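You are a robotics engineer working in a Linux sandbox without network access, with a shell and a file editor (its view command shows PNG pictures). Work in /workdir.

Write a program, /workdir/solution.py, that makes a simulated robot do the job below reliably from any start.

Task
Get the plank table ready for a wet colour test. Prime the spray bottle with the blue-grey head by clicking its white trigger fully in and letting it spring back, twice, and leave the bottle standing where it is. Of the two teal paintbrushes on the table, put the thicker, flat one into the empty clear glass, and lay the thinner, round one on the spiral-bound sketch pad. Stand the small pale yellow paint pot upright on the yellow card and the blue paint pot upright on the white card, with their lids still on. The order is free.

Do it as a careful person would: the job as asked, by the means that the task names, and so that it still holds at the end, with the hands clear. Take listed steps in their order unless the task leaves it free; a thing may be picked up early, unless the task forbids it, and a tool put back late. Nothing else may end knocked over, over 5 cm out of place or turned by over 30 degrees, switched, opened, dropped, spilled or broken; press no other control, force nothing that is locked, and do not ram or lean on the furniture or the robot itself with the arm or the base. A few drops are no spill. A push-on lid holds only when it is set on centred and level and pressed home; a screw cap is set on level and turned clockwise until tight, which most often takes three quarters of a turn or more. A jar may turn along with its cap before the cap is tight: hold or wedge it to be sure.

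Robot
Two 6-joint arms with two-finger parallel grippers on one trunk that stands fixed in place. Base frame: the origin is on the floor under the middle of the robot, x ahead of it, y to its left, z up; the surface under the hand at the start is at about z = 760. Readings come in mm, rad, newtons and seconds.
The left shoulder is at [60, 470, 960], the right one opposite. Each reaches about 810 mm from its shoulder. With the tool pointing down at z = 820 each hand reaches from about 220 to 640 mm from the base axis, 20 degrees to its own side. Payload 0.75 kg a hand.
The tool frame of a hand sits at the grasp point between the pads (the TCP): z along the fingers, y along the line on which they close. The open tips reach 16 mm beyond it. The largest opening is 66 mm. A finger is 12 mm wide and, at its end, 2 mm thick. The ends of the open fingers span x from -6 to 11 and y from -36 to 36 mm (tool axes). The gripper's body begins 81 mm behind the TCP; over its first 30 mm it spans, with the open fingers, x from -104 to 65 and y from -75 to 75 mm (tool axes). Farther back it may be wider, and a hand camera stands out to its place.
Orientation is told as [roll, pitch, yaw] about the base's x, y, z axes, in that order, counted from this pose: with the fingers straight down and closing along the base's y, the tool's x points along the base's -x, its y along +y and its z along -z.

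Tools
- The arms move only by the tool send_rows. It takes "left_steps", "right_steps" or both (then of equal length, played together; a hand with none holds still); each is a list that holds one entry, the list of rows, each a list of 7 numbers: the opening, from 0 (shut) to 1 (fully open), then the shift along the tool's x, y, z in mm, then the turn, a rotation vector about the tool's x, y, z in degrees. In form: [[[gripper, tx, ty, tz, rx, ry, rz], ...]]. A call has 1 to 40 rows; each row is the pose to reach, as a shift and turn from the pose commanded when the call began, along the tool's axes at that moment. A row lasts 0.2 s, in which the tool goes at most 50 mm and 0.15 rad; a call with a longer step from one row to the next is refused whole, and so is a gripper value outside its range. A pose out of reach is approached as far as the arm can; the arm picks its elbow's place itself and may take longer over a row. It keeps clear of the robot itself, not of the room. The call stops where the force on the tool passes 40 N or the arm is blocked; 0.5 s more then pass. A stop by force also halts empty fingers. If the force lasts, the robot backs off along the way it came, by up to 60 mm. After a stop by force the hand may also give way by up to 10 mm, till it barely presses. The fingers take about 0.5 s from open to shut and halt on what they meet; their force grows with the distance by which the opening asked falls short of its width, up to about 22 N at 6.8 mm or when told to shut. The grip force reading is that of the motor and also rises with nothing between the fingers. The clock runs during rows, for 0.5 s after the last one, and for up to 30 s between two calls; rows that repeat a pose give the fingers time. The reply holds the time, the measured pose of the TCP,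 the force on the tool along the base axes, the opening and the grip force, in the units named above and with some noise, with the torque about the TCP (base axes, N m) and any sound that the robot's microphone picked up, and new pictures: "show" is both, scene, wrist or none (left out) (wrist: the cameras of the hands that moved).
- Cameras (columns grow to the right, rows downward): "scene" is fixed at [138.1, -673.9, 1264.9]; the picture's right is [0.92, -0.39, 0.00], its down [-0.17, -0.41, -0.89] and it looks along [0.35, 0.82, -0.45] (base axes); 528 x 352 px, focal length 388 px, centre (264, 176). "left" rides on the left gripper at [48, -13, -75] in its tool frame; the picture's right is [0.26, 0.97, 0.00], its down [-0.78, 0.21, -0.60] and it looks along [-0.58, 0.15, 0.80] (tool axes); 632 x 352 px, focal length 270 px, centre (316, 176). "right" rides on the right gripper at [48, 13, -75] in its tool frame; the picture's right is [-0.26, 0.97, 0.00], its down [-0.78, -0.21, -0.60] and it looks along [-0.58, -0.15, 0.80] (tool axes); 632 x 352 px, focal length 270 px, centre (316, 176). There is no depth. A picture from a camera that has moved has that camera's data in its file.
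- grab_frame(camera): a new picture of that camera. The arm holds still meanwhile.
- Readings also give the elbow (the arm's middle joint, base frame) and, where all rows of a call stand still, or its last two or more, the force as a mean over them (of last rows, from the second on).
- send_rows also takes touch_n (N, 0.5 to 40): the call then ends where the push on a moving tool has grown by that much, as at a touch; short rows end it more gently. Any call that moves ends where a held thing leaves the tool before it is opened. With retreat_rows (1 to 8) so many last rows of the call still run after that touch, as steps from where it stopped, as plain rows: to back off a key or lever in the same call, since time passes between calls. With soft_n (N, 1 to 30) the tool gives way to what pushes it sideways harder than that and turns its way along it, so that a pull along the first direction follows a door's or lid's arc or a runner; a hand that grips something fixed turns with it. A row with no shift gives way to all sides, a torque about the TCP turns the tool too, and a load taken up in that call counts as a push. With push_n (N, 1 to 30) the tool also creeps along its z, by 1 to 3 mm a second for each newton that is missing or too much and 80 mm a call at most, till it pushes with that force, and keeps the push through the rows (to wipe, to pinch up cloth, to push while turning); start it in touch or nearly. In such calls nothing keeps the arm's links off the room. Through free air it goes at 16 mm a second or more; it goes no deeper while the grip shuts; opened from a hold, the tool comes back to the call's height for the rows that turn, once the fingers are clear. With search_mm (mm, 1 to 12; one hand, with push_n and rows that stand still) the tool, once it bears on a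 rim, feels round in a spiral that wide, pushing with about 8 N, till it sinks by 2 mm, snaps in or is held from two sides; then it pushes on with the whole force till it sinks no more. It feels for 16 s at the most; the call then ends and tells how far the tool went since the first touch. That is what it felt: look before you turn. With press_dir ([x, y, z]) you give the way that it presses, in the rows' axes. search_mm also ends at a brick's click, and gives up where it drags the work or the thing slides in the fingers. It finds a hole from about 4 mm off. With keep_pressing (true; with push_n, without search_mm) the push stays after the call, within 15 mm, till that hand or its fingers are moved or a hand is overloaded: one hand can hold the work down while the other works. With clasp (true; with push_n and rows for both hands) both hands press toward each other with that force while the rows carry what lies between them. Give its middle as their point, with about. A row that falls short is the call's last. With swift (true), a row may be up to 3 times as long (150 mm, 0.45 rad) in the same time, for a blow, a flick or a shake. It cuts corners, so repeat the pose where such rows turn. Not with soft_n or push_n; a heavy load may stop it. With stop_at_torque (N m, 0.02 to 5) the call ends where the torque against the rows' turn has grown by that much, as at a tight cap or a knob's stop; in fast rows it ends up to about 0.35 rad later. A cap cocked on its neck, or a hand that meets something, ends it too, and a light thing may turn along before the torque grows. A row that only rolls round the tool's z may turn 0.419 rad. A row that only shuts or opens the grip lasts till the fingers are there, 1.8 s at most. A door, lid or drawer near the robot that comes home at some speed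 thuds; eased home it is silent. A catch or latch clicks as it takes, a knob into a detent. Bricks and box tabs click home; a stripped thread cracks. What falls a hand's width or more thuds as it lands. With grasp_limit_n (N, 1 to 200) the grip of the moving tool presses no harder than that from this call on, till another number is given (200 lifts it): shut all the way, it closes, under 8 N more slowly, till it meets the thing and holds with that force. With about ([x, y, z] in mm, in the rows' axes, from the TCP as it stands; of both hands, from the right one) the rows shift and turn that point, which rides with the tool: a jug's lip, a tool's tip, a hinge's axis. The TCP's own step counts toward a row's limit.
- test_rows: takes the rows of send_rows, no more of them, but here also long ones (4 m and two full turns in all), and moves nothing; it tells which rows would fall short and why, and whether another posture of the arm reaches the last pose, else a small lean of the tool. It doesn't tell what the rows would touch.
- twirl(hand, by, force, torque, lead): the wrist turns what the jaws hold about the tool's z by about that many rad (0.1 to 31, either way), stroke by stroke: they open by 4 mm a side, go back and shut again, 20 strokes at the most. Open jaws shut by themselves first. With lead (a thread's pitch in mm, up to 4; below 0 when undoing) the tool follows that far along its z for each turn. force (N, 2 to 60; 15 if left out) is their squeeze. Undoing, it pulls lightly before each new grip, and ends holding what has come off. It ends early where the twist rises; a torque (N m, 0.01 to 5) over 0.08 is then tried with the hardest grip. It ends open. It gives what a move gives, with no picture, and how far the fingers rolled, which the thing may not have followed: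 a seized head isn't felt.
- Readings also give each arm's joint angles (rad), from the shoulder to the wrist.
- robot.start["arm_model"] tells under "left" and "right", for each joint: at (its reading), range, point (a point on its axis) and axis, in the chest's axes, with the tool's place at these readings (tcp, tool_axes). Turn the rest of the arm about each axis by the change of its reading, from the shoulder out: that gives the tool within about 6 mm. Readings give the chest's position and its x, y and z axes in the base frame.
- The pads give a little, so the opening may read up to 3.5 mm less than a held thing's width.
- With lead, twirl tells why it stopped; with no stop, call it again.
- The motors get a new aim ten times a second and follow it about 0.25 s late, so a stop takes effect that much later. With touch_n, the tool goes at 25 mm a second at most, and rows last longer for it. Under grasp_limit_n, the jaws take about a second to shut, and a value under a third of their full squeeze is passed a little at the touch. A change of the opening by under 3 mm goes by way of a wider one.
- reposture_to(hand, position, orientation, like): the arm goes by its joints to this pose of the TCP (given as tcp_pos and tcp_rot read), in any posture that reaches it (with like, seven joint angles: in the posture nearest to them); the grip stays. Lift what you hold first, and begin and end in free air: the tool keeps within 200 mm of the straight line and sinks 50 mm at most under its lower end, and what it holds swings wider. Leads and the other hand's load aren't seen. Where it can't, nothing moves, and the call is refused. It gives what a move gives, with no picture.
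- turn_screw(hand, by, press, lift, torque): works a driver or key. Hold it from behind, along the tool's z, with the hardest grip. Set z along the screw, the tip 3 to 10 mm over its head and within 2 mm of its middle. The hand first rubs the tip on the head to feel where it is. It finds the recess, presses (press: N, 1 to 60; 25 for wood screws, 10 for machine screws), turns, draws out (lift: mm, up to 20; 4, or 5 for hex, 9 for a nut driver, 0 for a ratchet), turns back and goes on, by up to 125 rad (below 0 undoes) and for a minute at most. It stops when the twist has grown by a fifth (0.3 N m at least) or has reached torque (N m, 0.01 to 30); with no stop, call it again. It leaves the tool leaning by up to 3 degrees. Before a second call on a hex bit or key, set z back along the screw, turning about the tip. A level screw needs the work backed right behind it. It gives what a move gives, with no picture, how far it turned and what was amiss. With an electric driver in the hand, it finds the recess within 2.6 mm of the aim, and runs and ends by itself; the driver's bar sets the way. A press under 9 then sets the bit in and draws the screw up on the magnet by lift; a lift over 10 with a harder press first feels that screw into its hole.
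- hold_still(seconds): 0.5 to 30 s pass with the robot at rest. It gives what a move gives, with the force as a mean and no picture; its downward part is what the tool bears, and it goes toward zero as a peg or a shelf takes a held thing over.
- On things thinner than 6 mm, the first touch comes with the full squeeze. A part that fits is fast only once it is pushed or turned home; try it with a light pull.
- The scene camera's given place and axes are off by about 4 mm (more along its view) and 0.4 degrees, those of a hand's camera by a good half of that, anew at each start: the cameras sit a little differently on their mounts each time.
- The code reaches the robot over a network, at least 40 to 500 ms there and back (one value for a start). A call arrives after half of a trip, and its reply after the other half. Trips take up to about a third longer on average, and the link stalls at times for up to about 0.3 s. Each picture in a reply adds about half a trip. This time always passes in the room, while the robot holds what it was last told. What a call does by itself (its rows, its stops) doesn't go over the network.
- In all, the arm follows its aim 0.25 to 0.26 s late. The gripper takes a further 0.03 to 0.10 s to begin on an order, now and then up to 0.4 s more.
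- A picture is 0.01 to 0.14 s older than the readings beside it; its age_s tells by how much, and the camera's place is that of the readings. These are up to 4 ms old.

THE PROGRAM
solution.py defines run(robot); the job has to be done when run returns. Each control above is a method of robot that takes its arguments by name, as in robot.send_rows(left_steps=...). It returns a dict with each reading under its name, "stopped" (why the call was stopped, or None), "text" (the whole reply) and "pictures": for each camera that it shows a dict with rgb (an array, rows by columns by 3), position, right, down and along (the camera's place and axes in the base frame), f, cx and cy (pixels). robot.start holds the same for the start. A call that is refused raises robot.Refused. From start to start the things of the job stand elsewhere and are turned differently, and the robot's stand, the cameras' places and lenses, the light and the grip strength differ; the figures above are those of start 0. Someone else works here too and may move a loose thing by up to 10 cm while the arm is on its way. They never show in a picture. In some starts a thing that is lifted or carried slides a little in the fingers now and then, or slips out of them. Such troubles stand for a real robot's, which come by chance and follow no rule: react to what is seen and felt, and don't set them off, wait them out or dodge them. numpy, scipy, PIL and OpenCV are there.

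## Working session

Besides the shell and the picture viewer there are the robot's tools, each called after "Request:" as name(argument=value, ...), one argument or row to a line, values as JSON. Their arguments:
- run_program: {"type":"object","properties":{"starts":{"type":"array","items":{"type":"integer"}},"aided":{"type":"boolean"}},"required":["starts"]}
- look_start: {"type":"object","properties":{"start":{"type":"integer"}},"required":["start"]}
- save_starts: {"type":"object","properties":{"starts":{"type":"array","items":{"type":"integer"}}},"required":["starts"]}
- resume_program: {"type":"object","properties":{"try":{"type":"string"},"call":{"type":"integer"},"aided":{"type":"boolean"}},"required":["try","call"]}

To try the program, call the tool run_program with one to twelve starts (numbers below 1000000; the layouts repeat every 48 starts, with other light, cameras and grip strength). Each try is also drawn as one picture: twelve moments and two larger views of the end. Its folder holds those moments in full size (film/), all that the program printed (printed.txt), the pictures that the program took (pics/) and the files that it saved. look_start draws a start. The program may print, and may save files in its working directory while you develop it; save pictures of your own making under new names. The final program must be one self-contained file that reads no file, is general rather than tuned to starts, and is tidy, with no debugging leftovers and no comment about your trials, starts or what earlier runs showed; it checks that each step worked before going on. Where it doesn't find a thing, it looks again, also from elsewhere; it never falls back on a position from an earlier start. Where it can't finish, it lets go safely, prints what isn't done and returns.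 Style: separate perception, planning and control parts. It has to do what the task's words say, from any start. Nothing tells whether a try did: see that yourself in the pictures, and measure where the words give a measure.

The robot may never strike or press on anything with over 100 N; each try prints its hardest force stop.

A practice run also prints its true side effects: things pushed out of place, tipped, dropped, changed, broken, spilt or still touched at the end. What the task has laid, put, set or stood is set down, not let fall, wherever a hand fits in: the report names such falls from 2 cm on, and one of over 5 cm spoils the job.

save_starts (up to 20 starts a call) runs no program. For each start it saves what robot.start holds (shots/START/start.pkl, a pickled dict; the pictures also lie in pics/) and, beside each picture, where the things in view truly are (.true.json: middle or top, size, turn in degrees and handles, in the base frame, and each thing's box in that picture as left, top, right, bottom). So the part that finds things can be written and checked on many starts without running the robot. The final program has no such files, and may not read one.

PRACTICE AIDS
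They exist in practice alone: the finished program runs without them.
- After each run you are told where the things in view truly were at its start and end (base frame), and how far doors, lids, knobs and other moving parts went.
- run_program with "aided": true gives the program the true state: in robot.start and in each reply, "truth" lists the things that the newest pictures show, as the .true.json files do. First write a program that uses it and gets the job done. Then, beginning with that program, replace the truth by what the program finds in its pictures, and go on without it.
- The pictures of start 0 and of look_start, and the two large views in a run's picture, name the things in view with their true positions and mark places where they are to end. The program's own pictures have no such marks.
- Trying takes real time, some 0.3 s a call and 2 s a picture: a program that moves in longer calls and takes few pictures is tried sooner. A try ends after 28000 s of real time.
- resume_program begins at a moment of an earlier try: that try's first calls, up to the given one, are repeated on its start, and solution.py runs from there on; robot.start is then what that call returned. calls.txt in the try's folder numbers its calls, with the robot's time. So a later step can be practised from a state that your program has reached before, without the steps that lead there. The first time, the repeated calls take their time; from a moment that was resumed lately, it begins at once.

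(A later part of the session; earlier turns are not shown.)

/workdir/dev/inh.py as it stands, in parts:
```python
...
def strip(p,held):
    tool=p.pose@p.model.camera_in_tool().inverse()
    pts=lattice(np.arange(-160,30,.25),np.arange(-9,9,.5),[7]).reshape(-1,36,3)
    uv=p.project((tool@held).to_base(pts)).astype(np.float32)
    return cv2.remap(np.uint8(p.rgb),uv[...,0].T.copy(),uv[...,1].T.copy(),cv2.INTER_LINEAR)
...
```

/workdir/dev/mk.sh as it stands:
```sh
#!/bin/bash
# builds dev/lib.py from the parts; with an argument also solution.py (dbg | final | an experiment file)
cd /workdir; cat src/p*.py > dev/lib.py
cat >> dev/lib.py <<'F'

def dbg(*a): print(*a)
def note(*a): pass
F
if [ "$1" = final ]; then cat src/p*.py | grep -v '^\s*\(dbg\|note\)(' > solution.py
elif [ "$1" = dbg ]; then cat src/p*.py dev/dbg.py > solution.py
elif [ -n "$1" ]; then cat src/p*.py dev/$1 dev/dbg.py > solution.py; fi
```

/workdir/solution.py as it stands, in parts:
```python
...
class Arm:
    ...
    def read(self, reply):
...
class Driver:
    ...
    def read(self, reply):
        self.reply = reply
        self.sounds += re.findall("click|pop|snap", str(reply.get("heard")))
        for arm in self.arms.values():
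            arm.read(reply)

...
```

Request:
run_program(
  starts=[4802,4805,4828,4832,4834,4835,4837,4838,4812,4815],
)

```text
start 4802: the program ran to its end; ended at 479 s after 176 calls; force stops 0; side effects: none; picture: runs/029_start4802/film.png
truly, at the start (base frame, mm): spray bottle trigger middle [485.0, 78.0, 928.0], turned to -0.0 degrees (shut 0.0, open 20.0); flat paintbrush middle [425.0, 334.0, 767.0], turned -8.0 degrees; mixing glass middle [661.0, 174.0, 797.0], turned -171.0 degrees; round paintbrush middle [453.0, -230.0, 764.0], turned 150.0 degrees; sketch pad middle [618.0, -86.0, 769.0], turned 8.0 degrees; paint pot middle [450.0, 200.0, 770.0], turned 90.0 degrees; painting card middle [390.0, 180.0, 760.0], turned 90.0 degrees; paint pot middle [470.0, -90.0, 770.0], turned 90.0 degrees; painting card middle [376.0, 11.0, 760.0], turned -97.0 degrees; paint pot lid middle [450.0, 200.0, 781.0], turned 90.0 degrees; water spray bottle middle [485.0, 51.0, 864.0], turned 90.0 degrees; paint pot lid middle [470.0, -90.0, 781.0], turned 90.0 degrees; paint pot lid middle [420.0, -315.0, 781.0], turned -69.0 degrees; paint pot middle [420.0, -315.0, 770.0], turned -69.0 degrees; paint pot lid middle [455.0, -380.0, 781.0], turned -136.0 degrees; top page middle [617.0, -89.0, 772.0], turned to -0.0 degrees (shut 0.0, open 182.0)
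truly, at the end (base frame, mm): spray bottle trigger middle [484.0, 77.0, 928.0], turned to -0.0 degrees (shut 0.0, open 20.0); flat paintbrush middle [675.0, 146.0, 847.0], turned -62.0 degrees; mixing glass middle [661.0, 174.0, 797.0], turned -171.0 degrees; round paintbrush middle [618.0, -96.0, 776.0], turned 52.0 degrees; sketch pad middle [622.0, -89.0, 769.0], turned 9.0 degrees; painting card middle [390.0, 180.0, 760.0], turned 90.0 degrees; paint pot middle [374.0, 11.0, 771.0], turned 128.0 degrees; painting card middle [376.0, 11.0, 760.0], turned -97.0 degrees; paint pot lid middle [450.0, -500.0, 781.0], turned 90.0 degrees; paint pot lid middle [425.0, -440.0, 781.0], turned 157.0 degrees; paint pot middle [450.0, -500.0, 770.0], turned 90.0 degrees; ink pad middle [415.0, -595.0, 766.0], turned 94.0 degrees; paint pot middle [425.0, -440.0, 770.0], turned 157.0 degrees; paint pot lid middle [455.0, -380.0, 781.0], turned -136.0 degrees; paint pot middle [455.0, -380.0, 770.0], turned -136.0 degrees; paint pot lid middle [420.0, -315.0, 781.0], turned -69.0 degrees
truly, parts that move: spray bottle trigger turns from 0 (shut) to 20 (open) degrees: -0 at the start, -0 to 20 on the way, -0 at the end; top page turns from 0 (shut) to 182 (open) degrees: -0 at the start, -0 to -0 on the way, -0 at the end; shavings drawer slides from 0 (shut) to 48 (open) mm: 0 at the start, 0 to 0 on the way, 0 at the end; sharpener crank turns from 0 (shut) to 360 (open) degrees: 0 at the start, 0 to 0 on the way, 0 at the end
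All steps are done.
cpu 88.1

start 4805: the program ran to its end; ended at 442 s after 160 calls; force stops 0; side effects: none; picture: runs/029_start4805/film.png
truly, at the start (base frame, mm): spray bottle trigger middle [485.0, 78.0, 928.0], turned to -0.0 degrees (shut 0.0, open 20.0); flat paintbrush middle [497.0, 287.0, 767.0], turned -90.0 degrees; mixing glass middle [596.0, 166.0, 797.0], turned -166.0 degrees; round paintbrush middle [453.0, -230.0, 764.0], turned 150.0 degrees; sketch pad middle [671.0, -126.0, 769.0], turned -91.0 degrees; paint pot middle [450.0, 200.0, 770.0], turned 90.0 degrees; painting card middle [390.0, 180.0, 760.0], turned 90.0 degrees; paint pot middle [470.0, -90.0, 770.0], turned 90.0 degrees; painting card middle [390.0, -100.0, 760.0], turned 90.0 degrees; water spray bottle middle [485.0, 51.0, 864.0], turned 90.0 degrees; paint pot lid middle [450.0, 200.0, 781.0], turned 90.0 degrees; paint pot lid middle [470.0, -90.0, 781.0], turned 90.0 degrees; paint pot lid middle [420.0, -315.0, 781.0], turned -69.0 degrees; paint pot middle [420.0, -315.0, 770.0], turned -69.0 degrees
truly, at the end (base frame, mm): spray bottle trigger middle [482.0, 79.0, 928.0], turned to -0.0 degrees (shut 0.0, open 20.0); flat paintbrush middle [608.0, 138.0, 848.0], turned -68.0 degrees; mixing glass middle [596.0, 166.0, 797.0], turned -166.0 degrees; round paintbrush middle [662.0, -126.0, 776.0], turned 43.0 degrees; sketch pad middle [674.0, -128.0, 769.0], turned -91.0 degrees; paint pot middle [392.0, 179.0, 771.0], turned 89.0 degrees; painting card middle [390.0, 180.0, 760.0], turned 90.0 degrees; paint pot middle [393.0, -100.0, 771.0], turned 92.0 degrees; painting card middle [394.0, -96.0, 760.0], turned 90.0 degrees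; paint pot lid middle [450.0, -500.0, 781.0], turned 90.0 degrees; paint pot lid middle [425.0, -440.0, 781.0], turned 157.0 degrees; paint pot middle [450.0, -500.0, 770.0], turned 90.0 degrees; paint pot middle [425.0, -440.0, 770.0], turned 157.0 degrees; ink pad middle [415.0, -595.0, 766.0], turned 94.0 degrees; paint pot lid middle [455.0, -380.0, 781.0], turned -136.0 degrees; paint pot middle [455.0, -380.0, 770.0], turned -136.0 degrees
truly, parts that move: spray bottle trigger turns from 0 (shut) to 20 (open) degrees: -0 at the start, -0 to 20 on the way, -0 at the end; top page turns from 0 (shut) to 182 (open) degrees: -0 at the start, -0 to -0 on the way, -0 at the end; sharpener crank turns from 0 (shut) to 360 (open) degrees: 0 at the start, 0 to 0 on the way, 0 at the end; shavings drawer slides from 0 (shut) to 48 (open) mm: 0 at the start, 0 to 0 on the way, 0 at the end
All steps are done.
cpu 84.7

start 4828: the program ran to its end; ended at 521 s after 180 calls; force stops 0; side effects: none; picture: runs/029_start4828/film.png
truly, at the start (base frame, mm): spray bottle trigger middle [535.0, 78.0, 928.0], turned to -0.0 degrees (shut 0.0, open 20.0); flat paintbrush middle [645.0, 339.0, 767.0], turned 5.0 degrees; mixing glass middle [633.0, 110.0, 797.0], turned 125.0 degrees; round paintbrush middle [503.0, -230.0, 764.0], turned 143.0 degrees; sketch pad middle [609.0, -182.0, 769.0], turned -180.0 degrees; paint pot middle [500.0, 200.0, 770.0], turned 90.0 degrees; painting card middle [440.0, 180.0, 760.0], turned 90.0 degrees; paint pot middle [520.0, -90.0, 770.0], turned 90.0 degrees; painting card middle [440.0, -100.0, 760.0], turned 90.0 degrees; water spray bottle middle [535.0, 51.0, 864.0], turned 90.0 degrees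; paint pot lid middle [520.0, -90.0, 781.0], turned 90.0 degrees; paint pot lid middle [500.0, 200.0, 781.0], turned 90.0 degrees; paint pot lid middle [470.0, -315.0, 781.0], turned -69.0 degrees; paint pot middle [470.0, -315.0, 770.0], turned -69.0 degrees; top page middle [610.0, -180.0, 772.0], turned to -0.0 degrees (shut 0.0, open 182.0); paint pot lid middle [505.0, -380.0, 781.0], turned -136.0 degrees
truly, at the end (base frame, mm): spray bottle trigger middle [529.0, 81.0, 928.0], turned to -0.0 degrees (shut 0.0, open 20.0); flat paintbrush middle [650.0, 83.0, 847.0], turned -61.0 degrees; mixing glass middle [633.0, 110.0, 797.0], turned 125.0 degrees; round paintbrush middle [606.0, -181.0, 776.0], turned -133.0 degrees; sketch pad middle [609.0, -182.0, 769.0], turned -180.0 degrees; paint pot middle [441.0, 177.0, 771.0], turned 91.0 degrees; painting card middle [440.0, 180.0, 760.0], turned 90.0 degrees; paint pot middle [442.0, -100.0, 771.0], turned 104.0 degrees; painting card middle [440.0, -100.0, 760.0], turned 90.0 degrees; paint pot lid middle [475.0, -440.0, 781.0], turned 157.0 degrees; paint pot lid middle [500.0, -500.0, 781.0], turned 90.0 degrees; ink pad middle [465.0, -595.0, 766.0], turned 94.0 degrees; paint pot middle [475.0, -440.0, 770.0], turned 157.0 degrees; paint pot middle [500.0, -500.0, 770.0], turned 90.0 degrees; paint pot lid middle [505.0, -380.0, 781.0], turned -136.0 degrees; paint pot middle [505.0, -380.0, 770.0], turned -136.0 degrees
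truly, parts that move: spray bottle trigger turns from 0 (shut) to 20 (open) degrees: -0 at the start, -0 to 20 on the way, -0 at the end; top page turns from 0 (shut) to 182 (open) degrees: -0 at the start, -0 to -0 on the way, -0 at the end; shavings drawer slides from 0 (shut) to 48 (open) mm: 0 at the start, 0 to 0 on the way, 0 at the end; sharpener crank turns from 0 (shut) to 360 (open) degrees: 0 at the start, 0 to 0 on the way, 0 at the end
Setback in the step to put the flat brush into the glass: the fingers did not close on the flat brush.
All steps are done.
cpu 81.3

start 4832: the program ran to its end; ended at 456 s after 163 calls; force stops 0; side effects: none; picture: runs/029_start4832/film.png
truly, at the start (base frame, mm): spray bottle trigger middle [535.0, 28.0, 928.0], turned to -0.0 degrees (shut 0.0, open 20.0); flat paintbrush middle [514.0, 273.0, 767.0], turned 10.0 degrees; mixing glass middle [623.0, 137.0, 797.0], turned 86.0 degrees; round paintbrush middle [474.0, -225.0, 764.0], turned -179.0 degrees; sketch pad middle [671.0, -221.0, 769.0], turned -2.0 degrees; paint pot middle [500.0, 150.0, 770.0], turned 90.0 degrees; painting card middle [440.0, 130.0, 760.0], turned 90.0 degrees; paint pot middle [520.0, -140.0, 770.0], turned 90.0 degrees; painting card middle [440.0, -150.0, 760.0], turned 90.0 degrees; paint pot lid middle [500.0, 150.0, 781.0], turned 90.0 degrees; water spray bottle middle [535.0, 1.0, 864.0], turned 90.0 degrees; paint pot lid middle [520.0, -140.0, 781.0], turned 90.0 degrees; paint pot lid middle [470.0, -365.0, 781.0], turned -69.0 degrees; paint pot middle [470.0, -365.0, 770.0], turned -69.0 degrees
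truly, at the end (base frame, mm): spray bottle trigger middle [532.0, 30.0, 928.0], turned to -0.0 degrees (shut 0.0, open 20.0); flat paintbrush middle [635.0, 108.0, 848.0], turned -71.0 degrees; mixing glass middle [623.0, 137.0, 797.0], turned 86.0 degrees; round paintbrush middle [672.0, -224.0, 776.0], turned 132.0 degrees; sketch pad middle [671.0, -221.0, 769.0], turned -2.0 degrees; paint pot middle [443.0, 123.0, 771.0], turned 85.0 degrees; painting card middle [449.0, 121.0, 760.0], turned 90.0 degrees; paint pot middle [443.0, -152.0, 771.0], turned 90.0 degrees; painting card middle [440.0, -150.0, 760.0], turned 90.0 degrees; paint pot lid middle [475.0, -490.0, 781.0], turned 157.0 degrees; paint pot middle [475.0, -490.0, 770.0], turned 157.0 degrees; paint pot lid middle [500.0, -550.0, 781.0], turned 90.0 degrees; paint pot middle [500.0, -550.0, 770.0], turned 90.0 degrees; paint pot lid middle [505.0, -430.0, 781.0], turned -136.0 degrees; paint pot lid middle [470.0, -365.0, 781.0], turned -69.0 degrees; ink pad middle [465.0, -645.0, 766.0], turned 94.0 degrees
truly, parts that move: spray bottle trigger turns from 0 (shut) to 20 (open) degrees: -0 at the start, -0 to 20 on the way, -0 at the end; top page turns from 0 (shut) to 182 (open) degrees: -0 at the start, -0 to -0 on the way, -0 at the end; sharpener crank turns from 0 (shut) to 360 (open) degrees: 0 at the start, 0 to 0 on the way, 0 at the end
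All steps are done.
cpu 81.2

start 4834: the program ran to its end; ended at 460 s after 169 calls; force stops 0; side effects: none; picture: runs/029_start4834/film.png
truly, at the start (base frame, mm): spray bottle trigger middle [485.0, 78.0, 928.0], turned to -0.0 degrees (shut 0.0, open 20.0); flat paintbrush middle [519.0, 250.0, 767.0], turned 75.0 degrees; mixing glass middle [684.0, 209.0, 797.0], turned -148.0 degrees; round paintbrush middle [398.0, -214.0, 764.0], turned 5.0 degrees; sketch pad middle [650.0, -126.0, 769.0], turned -1.0 degrees; paint pot middle [450.0, 200.0, 770.0], turned 90.0 degrees; painting card middle [390.0, 180.0, 760.0], turned 90.0 degrees; paint pot middle [470.0, -90.0, 770.0], turned 90.0 degrees; painting card middle [376.0, -57.0, 760.0], turned -97.0 degrees; paint pot lid middle [450.0, 200.0, 781.0], turned 90.0 degrees; water spray bottle middle [485.0, 51.0, 864.0], turned 90.0 degrees; paint pot lid middle [470.0, -90.0, 781.0], turned 90.0 degrees; paint pot lid middle [420.0, -315.0, 781.0], turned -69.0 degrees; paint pot middle [420.0, -315.0, 770.0], turned -69.0 degrees
truly, at the end (base frame, mm): spray bottle trigger middle [482.0, 78.0, 928.0], turned to -0.0 degrees (shut 0.0, open 20.0); flat paintbrush middle [700.0, 182.0, 848.0], turned -58.0 degrees; mixing glass middle [684.0, 209.0, 797.0], turned -148.0 degrees; round paintbrush middle [647.0, -137.0, 776.0], turned -135.0 degrees; sketch pad middle [651.0, -126.0, 769.0], turned -1.0 degrees; paint pot middle [393.0, 179.0, 771.0], turned 106.0 degrees; painting card middle [390.0, 180.0, 760.0], turned 90.0 degrees; paint pot middle [376.0, -57.0, 771.0], turned 99.0 degrees; painting card middle [374.0, -59.0, 760.0], turned -97.0 degrees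; paint pot lid middle [450.0, -500.0, 781.0], turned 90.0 degrees; paint pot lid middle [425.0, -440.0, 781.0], turned 157.0 degrees; ink pad middle [415.0, -595.0, 766.0], turned 94.0 degrees; paint pot middle [450.0, -500.0, 770.0], turned 90.0 degrees; paint pot middle [425.0, -440.0, 770.0], turned 157.0 degrees; paint pot lid middle [455.0, -380.0, 781.0], turned -136.0 degrees; paint pot middle [455.0, -380.0, 770.0], turned -136.0 degrees
truly, parts that move: spray bottle trigger turns from 0 (shut) to 20 (open) degrees: -0 at the start, -0 to 20 on the way, -0 at the end; top page turns from 0 (shut) to 182 (open) degrees: -0 at the start, -0 to -0 on the way, -0 at the end; sharpener crank turns from 0 (shut) to 360 (open) degrees: 0 at the start, 0 to 0 on the way, 0 at the end
All steps are done.
cpu 86.3

start 4835: the program ran to its end; ended at 489 s after 172 calls; force stops 0; side effects: none; picture: runs/029_start4835/film.png
truly, at the start (base frame, mm): spray bottle trigger middle [485.0, 128.0, 928.0], turned to -0.0 degrees (shut 0.0, open 20.0); flat paintbrush middle [399.0, 326.0, 767.0], turned 11.0 degrees; mixing glass middle [679.0, 303.0, 797.0], turned -38.0 degrees; round paintbrush middle [390.0, -154.0, 764.0], turned -149.0 degrees; sketch pad middle [636.0, -105.0, 769.0], turned -12.0 degrees; paint pot middle [450.0, 250.0, 770.0], turned 90.0 degrees; painting card middle [372.0, 194.0, 760.0], turned -86.0 degrees; paint pot middle [470.0, -40.0, 770.0], turned 90.0 degrees; painting card middle [380.0, -25.0, 760.0], turned 87.0 degrees; paint pot lid middle [470.0, -40.0, 781.0], turned 90.0 degrees; water spray bottle middle [485.0, 101.0, 864.0], turned 90.0 degrees; paint pot lid middle [450.0, 250.0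, 781.0], turned 90.0 degrees; paint pot lid middle [420.0, -265.0, 781.0], turned -69.0 degrees; paint pot middle [420.0, -265.0, 770.0], turned -69.0 degrees; paint pot lid middle [455.0, -330.0, 781.0], turned -136.0 degrees; paint pot middle [455.0, -330.0, 770.0], turned -136.0 degrees
truly, at the end (base frame, mm): spray bottle trigger middle [484.0, 128.0, 928.0], turned to -0.0 degrees (shut 0.0, open 20.0); flat paintbrush middle [694.0, 276.0, 847.0], turned -58.0 degrees; mixing glass middle [679.0, 303.0, 797.0], turned -38.0 degrees; round paintbrush middle [634.0, -112.0, 776.0], turned 122.0 degrees; sketch pad middle [635.0, -105.0, 769.0], turned -12.0 degrees; paint pot middle [371.0, 194.0, 771.0], turned 81.0 degrees; painting card middle [372.0, 194.0, 760.0], turned -85.0 degrees; paint pot middle [382.0, -22.0, 771.0], turned 98.0 degrees; painting card middle [380.0, -25.0, 760.0], turned 87.0 degrees; ink pad middle [415.0, -545.0, 766.0], turned 94.0 degrees; paint pot lid middle [450.0, -450.0, 781.0], turned 90.0 degrees; paint pot lid middle [425.0, -390.0, 781.0], turned 157.0 degrees; paint pot middle [450.0, -450.0, 770.0], turned 90.0 degrees; paint pot middle [425.0, -390.0, 770.0], turned 157.0 degrees; paint pot lid middle [455.0, -330.0, 781.0], turned -136.0 degrees; sponge middle [420.0, -720.0, 776.0]
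truly, parts that move: spray bottle trigger turns from 0 (shut) to 20 (open) degrees: -0 at the start, -0 to 20 on the way, -0 at the end; top page turns from 0 (shut) to 182 (open) degrees: -0 at the start, -0 to -0 on the way, -0 at the end; sharpener crank turns from 0 (shut) to 360 (open) degrees: 0 at the start, 0 to 0 on the way, 0 at the end
All steps are done.
cpu 83.2

start 4837: the program ran to its end; ended at 443 s after 165 calls; force stops 0; side effects: none; picture: runs/029_start4837/film.png
truly, at the start (base frame, mm): spray bottle trigger middle [485.0, 78.0, 928.0], turned to -0.0 degrees (shut 0.0, open 20.0); flat paintbrush middle [394.0, 291.0, 767.0], turned 33.0 degrees; mixing glass middle [558.0, 323.0, 797.0], turned -14.0 degrees; round paintbrush middle [453.0, -230.0, 764.0], turned 150.0 degrees; sketch pad middle [622.0, -184.0, 769.0], turned 10.0 degrees; paint pot middle [450.0, 200.0, 770.0], turned 90.0 degrees; painting card middle [389.0, 99.0, 760.0], turned -84.0 degrees; paint pot middle [470.0, -90.0, 770.0], turned 90.0 degrees; painting card middle [390.0, -100.0, 760.0], turned 90.0 degrees; paint pot lid middle [470.0, -90.0, 781.0], turned 90.0 degrees; water spray bottle middle [485.0, 51.0, 864.0], turned 90.0 degrees; paint pot lid middle [420.0, -315.0, 781.0], turned -69.0 degrees; paint pot middle [420.0, -315.0, 770.0], turned -69.0 degrees; paint pot lid middle [450.0, 200.0, 781.0], turned 90.0 degrees; paint pot lid middle [455.0, -380.0, 781.0], turned -136.0 degrees; paint pot middle [455.0, -380.0, 770.0], turned -136.0 degrees
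truly, at the end (base frame, mm): spray bottle trigger middle [481.0, 76.0, 928.0], turned to -0.0 degrees (shut 0.0, open 20.0); flat paintbrush middle [580.0, 345.0, 848.0], turned 46.0 degrees; mixing glass middle [558.0, 323.0, 797.0], turned -14.0 degrees; round paintbrush middle [621.0, -188.0, 776.0], turned 56.0 degrees; sketch pad middle [621.0, -184.0, 769.0], turned 10.0 degrees; paint pot middle [392.0, 95.0, 771.0], turned 96.0 degrees; painting card middle [389.0, 99.0, 760.0], turned -85.0 degrees; paint pot middle [394.0, -95.0, 771.0], turned 106.0 degrees; painting card middle [393.0, -96.0, 760.0], turned 90.0 degrees; paint pot lid middle [450.0, -500.0, 781.0], turned 90.0 degrees; paint pot lid middle [425.0, -440.0, 781.0], turned 157.0 degrees; paint pot middle [450.0, -500.0, 770.0], turned 90.0 degrees; ink pad middle [415.0, -595.0, 766.0], turned 94.0 degrees; paint pot middle [425.0, -440.0, 770.0], turned 157.0 degrees; paint pot lid middle [455.0, -380.0, 781.0], turned -136.0 degrees; paint pot middle [455.0, -380.0, 770.0], turned -136.0 degrees
truly, parts that move: spray bottle trigger turns from 0 (shut) to 20 (open) degrees: -0 at the start, -0 to 20 on the way, -0 at the end; top page turns from 0 (shut) to 182 (open) degrees: -0 at the start, -0 to -0 on the way, -0 at the end; sharpener crank turns from 0 (shut) to 360 (open) degrees: 0 at the start, 0 to 0 on the way, 0 at the end; shavings drawer slides from 0 (shut) to 48 (open) mm: 0 at the start, 0 to 0 on the way, 0 at the end
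All steps are done.
cpu 87.5

start 4838: the program ran to its end; ended at 461 s after 166 calls; force stops 0; side effects: none; picture: runs/029_start4838/film.png
truly, at the start (base frame, mm): spray bottle trigger middle [485.0, -22.0, 928.0], turned to -0.0 degrees (shut 0.0, open 20.0); flat paintbrush middle [432.0, 192.0, 767.0], turned 62.0 degrees; mixing glass middle [562.0, 84.0, 797.0], turned -73.0 degrees; round paintbrush middle [399.0, -349.0, 764.0], turned -7.0 degrees; sketch pad middle [595.0, -313.0, 769.0], turned 107.0 degrees; paint pot middle [450.0, 100.0, 770.0], turned 90.0 degrees; painting card middle [390.0, 80.0, 760.0], turned 90.0 degrees; paint pot middle [470.0, -190.0, 770.0], turned 90.0 degrees; painting card middle [390.0, -200.0, 760.0], turned 90.0 degrees; water spray bottle middle [485.0, -49.0, 864.0], turned 90.0 degrees; paint pot lid middle [450.0, 100.0, 781.0], turned 90.0 degrees; paint pot lid middle [470.0, -190.0, 781.0], turned 90.0 degrees; paint pot lid middle [420.0, -415.0, 781.0], turned -69.0 degrees; paint pot middle [420.0, -415.0, 770.0], turned -69.0 degrees; top page middle [598.0, -314.0, 772.0], turned to -0.0 degrees (shut 0.0, open 182.0)
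truly, at the end (base frame, mm): spray bottle trigger middle [481.0, -25.0, 928.0], turned to -0.0 degrees (shut 0.0, open 20.0); flat paintbrush middle [570.0, 53.0, 847.0], turned -78.0 degrees; mixing glass middle [562.0, 84.0, 797.0], turned -73.0 degrees; round paintbrush middle [599.0, -312.0, 776.0], turned -27.0 degrees; sketch pad middle [595.0, -314.0, 769.0], turned 107.0 degrees; paint pot middle [392.0, 46.0, 771.0], turned 31.0 degrees; painting card middle [389.0, 80.0, 760.0], turned 90.0 degrees; paint pot middle [394.0, -198.0, 771.0], turned 93.0 degrees; painting card middle [394.0, -196.0, 760.0], turned 90.0 degrees; paint pot lid middle [425.0, -540.0, 781.0], turned 157.0 degrees; paint pot middle [425.0, -540.0, 770.0], turned 157.0 degrees; paint pot lid middle [455.0, -480.0, 781.0], turned -136.0 degrees; paint pot lid middle [420.0, -415.0, 781.0], turned -69.0 degrees; paint pot lid middle [450.0, -600.0, 781.0], turned 90.0 degrees; paint pot middle [455.0, -480.0, 770.0], turned -136.0 degrees; paint pot middle [420.0, -415.0, 770.0], turned -69.0 degrees
truly, parts that move: spray bottle trigger turns from 0 (shut) to 20 (open) degrees: -0 at the start, -0 to 20 on the way, -0 at the end; top page turns from 0 (shut) to 182 (open) degrees: -0 at the start, -0 to -0 on the way, -0 at the end; sharpener crank turns from 0 (shut) to 360 (open) degrees: 0 at the start, 0 to 0 on the way, 0 at the end; shavings drawer slides from 0 (shut) to 48 (open) mm: 0 at the start, 0 to 0 on the way, 0 at the end
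All steps are done.
cpu 84.4

start 4812: the program ran to its end; ended at 428 s after 154 calls; force stops 0; side effects: none; picture: runs/029_start4812/film.png
truly, at the start (base frame, mm): spray bottle trigger middle [485.0, 78.0, 928.0], turned to -0.0 degrees (shut 0.0, open 20.0); flat paintbrush middle [528.0, 317.0, 767.0], turned 168.0 degrees; mixing glass middle [583.0, 215.0, 797.0], turned -23.0 degrees; round paintbrush middle [354.0, -279.0, 764.0], turned 93.0 degrees; sketch pad middle [620.0, -147.0, 769.0], turned 179.0 degrees; paint pot middle [450.0, 200.0, 770.0], turned 90.0 degrees; painting card middle [390.0, 180.0, 760.0], turned 90.0 degrees; paint pot middle [470.0, -90.0, 770.0], turned 90.0 degrees; painting card middle [390.0, -100.0, 760.0], turned 90.0 degrees; water spray bottle middle [485.0, 51.0, 864.0], turned 90.0 degrees; paint pot lid middle [450.0, 200.0, 781.0], turned 90.0 degrees; paint pot lid middle [470.0, -90.0, 781.0], turned 90.0 degrees; paint pot lid middle [420.0, -315.0, 781.0], turned -69.0 degrees; paint pot middle [420.0, -315.0, 770.0], turned -69.0 degrees; paint pot lid middle [455.0, -380.0, 781.0], turned -136.0 degrees; paint pot middle [455.0, -380.0, 770.0], turned -136.0 degrees
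truly, at the end (base frame, mm): spray bottle trigger middle [480.0, 76.0, 928.0], turned to -0.0 degrees (shut 0.0, open 20.0); flat paintbrush middle [583.0, 184.0, 848.0], turned -89.0 degrees; mixing glass middle [583.0, 215.0, 797.0], turned -23.0 degrees; round paintbrush middle [616.0, -148.0, 776.0], turned -135.0 degrees; sketch pad middle [622.0, -148.0, 769.0], turned 179.0 degrees; paint pot middle [390.0, 180.0, 771.0], turned 91.0 degrees; painting card middle [390.0, 180.0, 760.0], turned 90.0 degrees; paint pot middle [392.0, -98.0, 771.0], turned 106.0 degrees; painting card middle [392.0, -98.0, 760.0], turned 90.0 degrees; paint pot lid middle [450.0, -500.0, 781.0], turned 90.0 degrees; paint pot lid middle [425.0, -440.0, 781.0], turned 157.0 degrees; paint pot middle [450.0, -500.0, 770.0], turned 90.0 degrees; ink pad middle [415.0, -595.0, 766.0], turned 94.0 degrees; paint pot middle [425.0, -440.0, 770.0], turned 157.0 degrees; paint pot lid middle [455.0, -380.0, 781.0], turned -136.0 degrees; paint pot middle [455.0, -380.0, 770.0], turned -136.0 degrees
truly, parts that move: spray bottle trigger turns from 0 (shut) to 20 (open) degrees: -0 at the start, -0 to 20 on the way, -0 at the end; top page turns from 0 (shut) to 182 (open) degrees: -0 at the start, -0 to -0 on the way, -0 at the end; sharpener crank turns from 0 (shut) to 360 (open) degrees: 0 at the start, 0 to 0 on the way, 0 at the end
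All steps are done.
cpu 81.4

start 4815: the program ran to its end; ended at 491 s after 173 calls; force stops 0; side effects: none; picture: runs/029_start4815/film.png
truly, at the start (base frame, mm): spray bottle trigger middle [485.0, 78.0, 928.0], turned to -0.0 degrees (shut 0.0, open 20.0); flat paintbrush middle [580.0, 264.0, 767.0], turned -89.0 degrees; mixing glass middle [649.0, 280.0, 797.0], turned -52.0 degrees; round paintbrush middle [506.0, -225.0, 764.0], turned -68.0 degrees; sketch pad middle [655.0, -120.0, 769.0], turned 180.0 degrees; paint pot middle [450.0, 200.0, 770.0], turned 90.0 degrees; painting card middle [390.0, 180.0, 760.0], turned 90.0 degrees; paint pot middle [470.0, -90.0, 770.0], turned 90.0 degrees; painting card middle [390.0, -100.0, 760.0], turned 90.0 degrees; water spray bottle middle [485.0, 51.0, 864.0], turned 90.0 degrees; paint pot lid middle [470.0, -90.0, 781.0], turned 90.0 degrees; paint pot lid middle [450.0, 200.0, 781.0], turned 90.0 degrees; paint pot lid middle [420.0, -315.0, 781.0], turned -69.0 degrees; paint pot middle [420.0, -315.0, 770.0], turned -69.0 degrees; paint pot lid middle [455.0, -380.0, 781.0], turned -136.0 degrees
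truly, at the end (base frame, mm): spray bottle trigger middle [482.0, 82.0, 928.0], turned to -0.0 degrees (shut 0.0, open 20.0); flat paintbrush middle [651.0, 249.0, 848.0], turned -88.0 degrees; mixing glass middle [649.0, 280.0, 797.0], turned -52.0 degrees; round paintbrush middle [650.0, -118.0, 776.0], turned 46.0 degrees; sketch pad middle [655.0, -120.0, 769.0], turned 180.0 degrees; paint pot middle [391.0, 180.0, 771.0], turned 91.0 degrees; painting card middle [390.0, 180.0, 760.0], turned 90.0 degrees; paint pot middle [388.0, -105.0, 771.0], turned 104.0 degrees; painting card middle [386.0, -104.0, 760.0], turned 90.0 degrees; paint pot lid middle [450.0, -500.0, 781.0], turned 90.0 degrees; paint pot lid middle [425.0, -440.0, 781.0], turned 157.0 degrees; ink pad middle [415.0, -595.0, 766.0], turned 94.0 degrees; paint pot middle [450.0, -500.0, 770.0], turned 90.0 degrees; paint pot middle [425.0, -440.0, 770.0], turned 157.0 degrees; paint pot lid middle [455.0, -380.0, 781.0], turned -136.0 degrees; paint pot middle [455.0, -380.0, 770.0], turned -136.0 degrees
truly, parts that move: spray bottle trigger turns from 0 (shut) to 20 (open) degrees: -0 at the start, -0 to 20 on the way, -0 at the end; top page turns from 0 (shut) to 182 (open) degrees: -0 at the start, -0 to -0 on the way, -0 at the end; sharpener crank turns from 0 (shut) to 360 (open) degrees: 0 at the start, 0 to 0 on the way, 0 at the end
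All steps are done.
cpu 83.1
```

```bash
cd /workdir; awk '/===== put the flat/{p=1} p' runs/029_start4828/dbg.txt | grep -vE "      |look" | head -26 | cut -c1-140 | sed -E 's/ +/ /g'; echo; awk '/===== stand the yellow/{p=1} /===== stand the blue/{p=0} p' runs/029_start4838/dbg.txt | grep -vE "      |look" | cut -c1-140 | sed -E 's/ +/ /g'; grep -h grasped runs/029*/dbg.txt | awk '{printf "%s ", $3} END {print ""}'
```

```text
[114] ===== put the flat brush into the glass
[114] choose left 3.4
[116] move right [ 339.4 -518.9 1051.2] err [-0.6 1.1 1.2] open 66.1
[118] move left [657.4 347.8 846.5] err [0.8 1.7 3.5] open 66.2
[119] found flat brush (array([687.2, 332. , 760. ]), 4, 'moved', array([-4.2, 0.5, 0. ]))
[120] move left [661.9 339.9 809.1] err [0.1 0.8 0.1] open 66.2
[121] found flat brush (array([687.8, 332.2, 760. ]), 4, 'moved', array([0.5, 0.2, 0. ]))
[123] move left [672.4 334.3 780.8] err [ 2.2 0.1 -0.8] open 30.2
[124] move left [667.7 332.5 773. ] err [-3.8 -0.8 -3.8] open 30.2
[125] grasped 22.9 16.7 [4.4 1.3 2.1]
[125] SETBACK the fingers did not close on the flat brush
[127] move left [651.9 345.9 831.9] err [-0.2 2. 1.7] open 42.9
[128] ===== put the flat brush into the glass
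[128] choose left 3.2
[128] choose left 3.2
[129] move left [652.5 345.7 843.5] err [-0.1 -0.4 0.5] open 65.9
[130] found flat brush (array([687.5, 332.2, 760. ]), 4, 'moved', array([-0.2, 0. , 0. ]))
[131] move left [661.5 340.6 808.4] err [-0.6 1. -0.6] open 65.9
[132] found flat brush (array([687.8, 332.2, 760. ]), 4, 'moved', array([0.2, 0. , 0. ]))
[134] move left [668.8 331.6 783.6] err [-1.3 -2.6 2. ] open 30.1
[135] move left [669. 331.5 782.5] err [-1.1 -2.7 0.9] open 30.1
[136] move left [670.4 335.1 780.3] err [ 0.2 0.9 -1.3] open 30.1
[137] move left [673.3 334.8 778.4] err [1.8 1.5 1.5] open 30.1
[138] grasped 10.6 16.4 [-3.8 5.8 0.1]
[139] move left [673.4 335.2 812. ] err [1.9 1.9 3.1] open 10.6
[142] move left [655.7 70.4 969. ] err [-1.3 -2.2 -1.1] open 10.6

[48] ===== stand the yellow pot on the yellow card
[48] choose left 2.5
[50] move right [ 338.4 -520.3 1051.5] err [-1.6 -0.3 1.5] open 65.9
[52] move left [448.5 103. 849.4] err [-2.6 1.2 -0.1] open 65.8
[53] found yellow pot (array([448., 103., 760.]), 0, 'moved', array([-1., 0., 0.]))
[54] move left [449.3 106.6 809.4] err [-0.9 4.8 -4.1] open 65.8
[55] found yellow pot (array([447., 104., 760.]), 0, 'moved', array([-1., 1., 0.]))
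[56] move left [451.1 101.3 786.8] err [ 1.9 -1.4 2.3] open 65.8
[57] move left [450.1 103. 784.8] err [0.9 0.3 0.3] open 65.8
[58] move left [448.8 103.4 780.1] err [-0.4 0.7 0.6] open 65.8
[59] grasped 39.1 7.7 [2. 0.3 2.8]
[60] move left [449.8 101.9 812.2] err [ 0.7 -0.9 0.7] open 39.1
[62] move left [389.4 51.3 808.3] err [-0.1 0.3 -0.3] open 39.1
[64] move left [387.3 52.6 784.2] err [-2.3 1.6 -2.5] open 39.1
[65] move left [391.6 50.1 777.5] err [ 2.1 -0.9 1.8] open 39.1
[65] set down [ 2.1 -0.9 0.8] 39.1
[67] move left [391.4 50.6 847.1] err [ 0.2 -0.2 1.4] open 66.0
[68] move left [391. 50.9 908.2] err [ 0.1 -0.2 1.1] open 66.0
[68] view ['yellow card', 'yellow pot'] left 1.8
[71] move left [426.6 62.8 859.8] err [3.4 1.3 1. ] open 66.0
[72] found yellow card (array([388. , 81.5, 760. ]), 90, 'moved', array([-1., 0., 0.]))
[72] found yellow pot (array([391., 48., 760.]), 0, 'moved', array([ 1.5, -3.5, 0. ]))
40.0 41.2 7.0 10.4 41.3 39.0 6.7 10.6 40.0 38.3 7.2 10.8 39.4 38.4 7.2 10.5 38.5 41.2 5.7 22.9 10.6 39.1 39.0 6.8 10.4 39.6 38.7 5.2 10.5 38.5 39.1 7.4 10.8 39.1 39.0 7.0 10.7 39.1 39.0 7.5 10.7 
```

```bash
cd /workdir/dev; cp -r ../src ../dev/src_before_tidy; ./mk.sh final; cat > lint.py <<'E'
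import ast,re,sys
s=open('/workdir/solution.py').read(); t=ast.parse(s); L=s.splitlines()
for i,l in enumerate(L,1):
    if len(l)>100: print('long',i,len(l),l.strip()[:110])
    if l!=l.rstrip(): print('ws',i)
    if re.search(r'dbg|note\(|open\(|pickle|truth',l): print('dev',i,l)
loads={n.id for n in ast.walk(t) if isinstance(n,ast.Name) and isinstance(n.ctx,ast.Load)}|{n.attr for n in ast.walk(t) if isinstance(n,ast.Attribute) and isinstance(n.ctx,ast.Load)}
for n in ast.walk(t):
    if isinstance(n,(ast.FunctionDef,ast.ClassDef)) and n.name not in loads and not n.name.startswith('__'): print('unused def',n.name)
    if isinstance(n,ast.alias) and (n.asname or n.name) not in loads: print('unused import',n.name)
    if isinstance(n,ast.Attribute) and isinstance(n.ctx,ast.Store) and n.attr not in loads: print('unused attr',n.attr,n.lineno)
    if isinstance(n,ast.Name) and isinstance(n.ctx,ast.Store) and n.id not in loads and n.id!='_': print('unused name',n.id,n.lineno)
    if isinstance(n,ast.FunctionDef):
        ld={m.id for m in ast.walk(n) if isinstance(m,ast.Name) and isinstance(m.ctx,ast.Load)}
        st={m.id for m in ast.walk(n) if isinstance(m,ast.Name) and isinstance(m.ctx,ast.Store)}|{a.arg for a in n.args.args}
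        for v in st-ld-{'_','self','cls'}: print('unused local',n.name,v,n.lineno)
print(len(L),'lines')
E
python lint.py; grep -n "^\s*#" ../solution.py | grep -v "====" | cut -c1-130; grep -n -B3 "^# ====" ../solution.py | grep -c "^[0-9]*-$"; sed -n 14,28p ../solution.py
```

```text
long 859 101 self.outline = lattice(np.linspace(self.TIP + 20, self.END + 8, 8), (-10, 10), [self.height])
long 860 101 self.posts = np.array([[x, 0, 8, 0, thickness] for x in np.linspace(self.TIP, self.END, 13)])
long 937 101 *((hue, skin(np.linspace(first, last, 6)[1:-1], 5), -0.05) for hue in (teal, gold))]
long 960 101 (range(0, 360, 4), range(26, 63, 4), (-5, 0, 5)), (0, 0, 0.002))
long 2013 101 return lambda arm: plan.best_grip(arm.planner, arm.joints, place.posts(thing, thing.support),
unused def run
unused local find sight 685
unused local fits plan 794
unused local fits pose 794
unused local look matched 1650
unused name matched 1652
2158 lines
24:# Geometry
195:# Perception: where the hands truly are
199:# The outline of an open finger's dark inner face near its end, in the tool frame.
202:# Outlines of the two fingers in the left hand's picture, open and shut.
285:# Plans have a pixel a millimetre, with rows along x and columns along y.
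580:# Perception: the things
583:# A tint is log(red / green), log(blue / green) and log brightness, each less that of the wood
584:# in the same picture. A colour is a usual tint and how far from it the colour still counts.
852:    # The glass in or near which it was let go.
983:    # Midway between the collar's back and the trigger's front.
1084:# Planning
1087:# The hand as balls (x, y, z, radius) in the tool frame; a finger's y counts from its face.
1095:# The bench that carries the arms.
1114:    # Ways round an obstacle: how far the arm rises, and how far it folds in.
1338:    # Places along the brush for the fingers, each with its cost.
1436:    # The fingers' opening with the trigger at its stop.
1466:# Control
1657:# The job
1660:# Poses of the left hand (x, y, z, roll, pitch, yaw in degrees); the right hand mirrors them.
12
from itertools import product

import cv2
import numpy as np
from scipy import ndimage
from scipy.spatial import KDTree
from scipy.spatial.transform import Rotation


# ======================================================================================
# Geometry
# ======================================================================================

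HANDS = ("left", "right")
X_AXIS, Y_AXIS, UP = np.eye(3)
```

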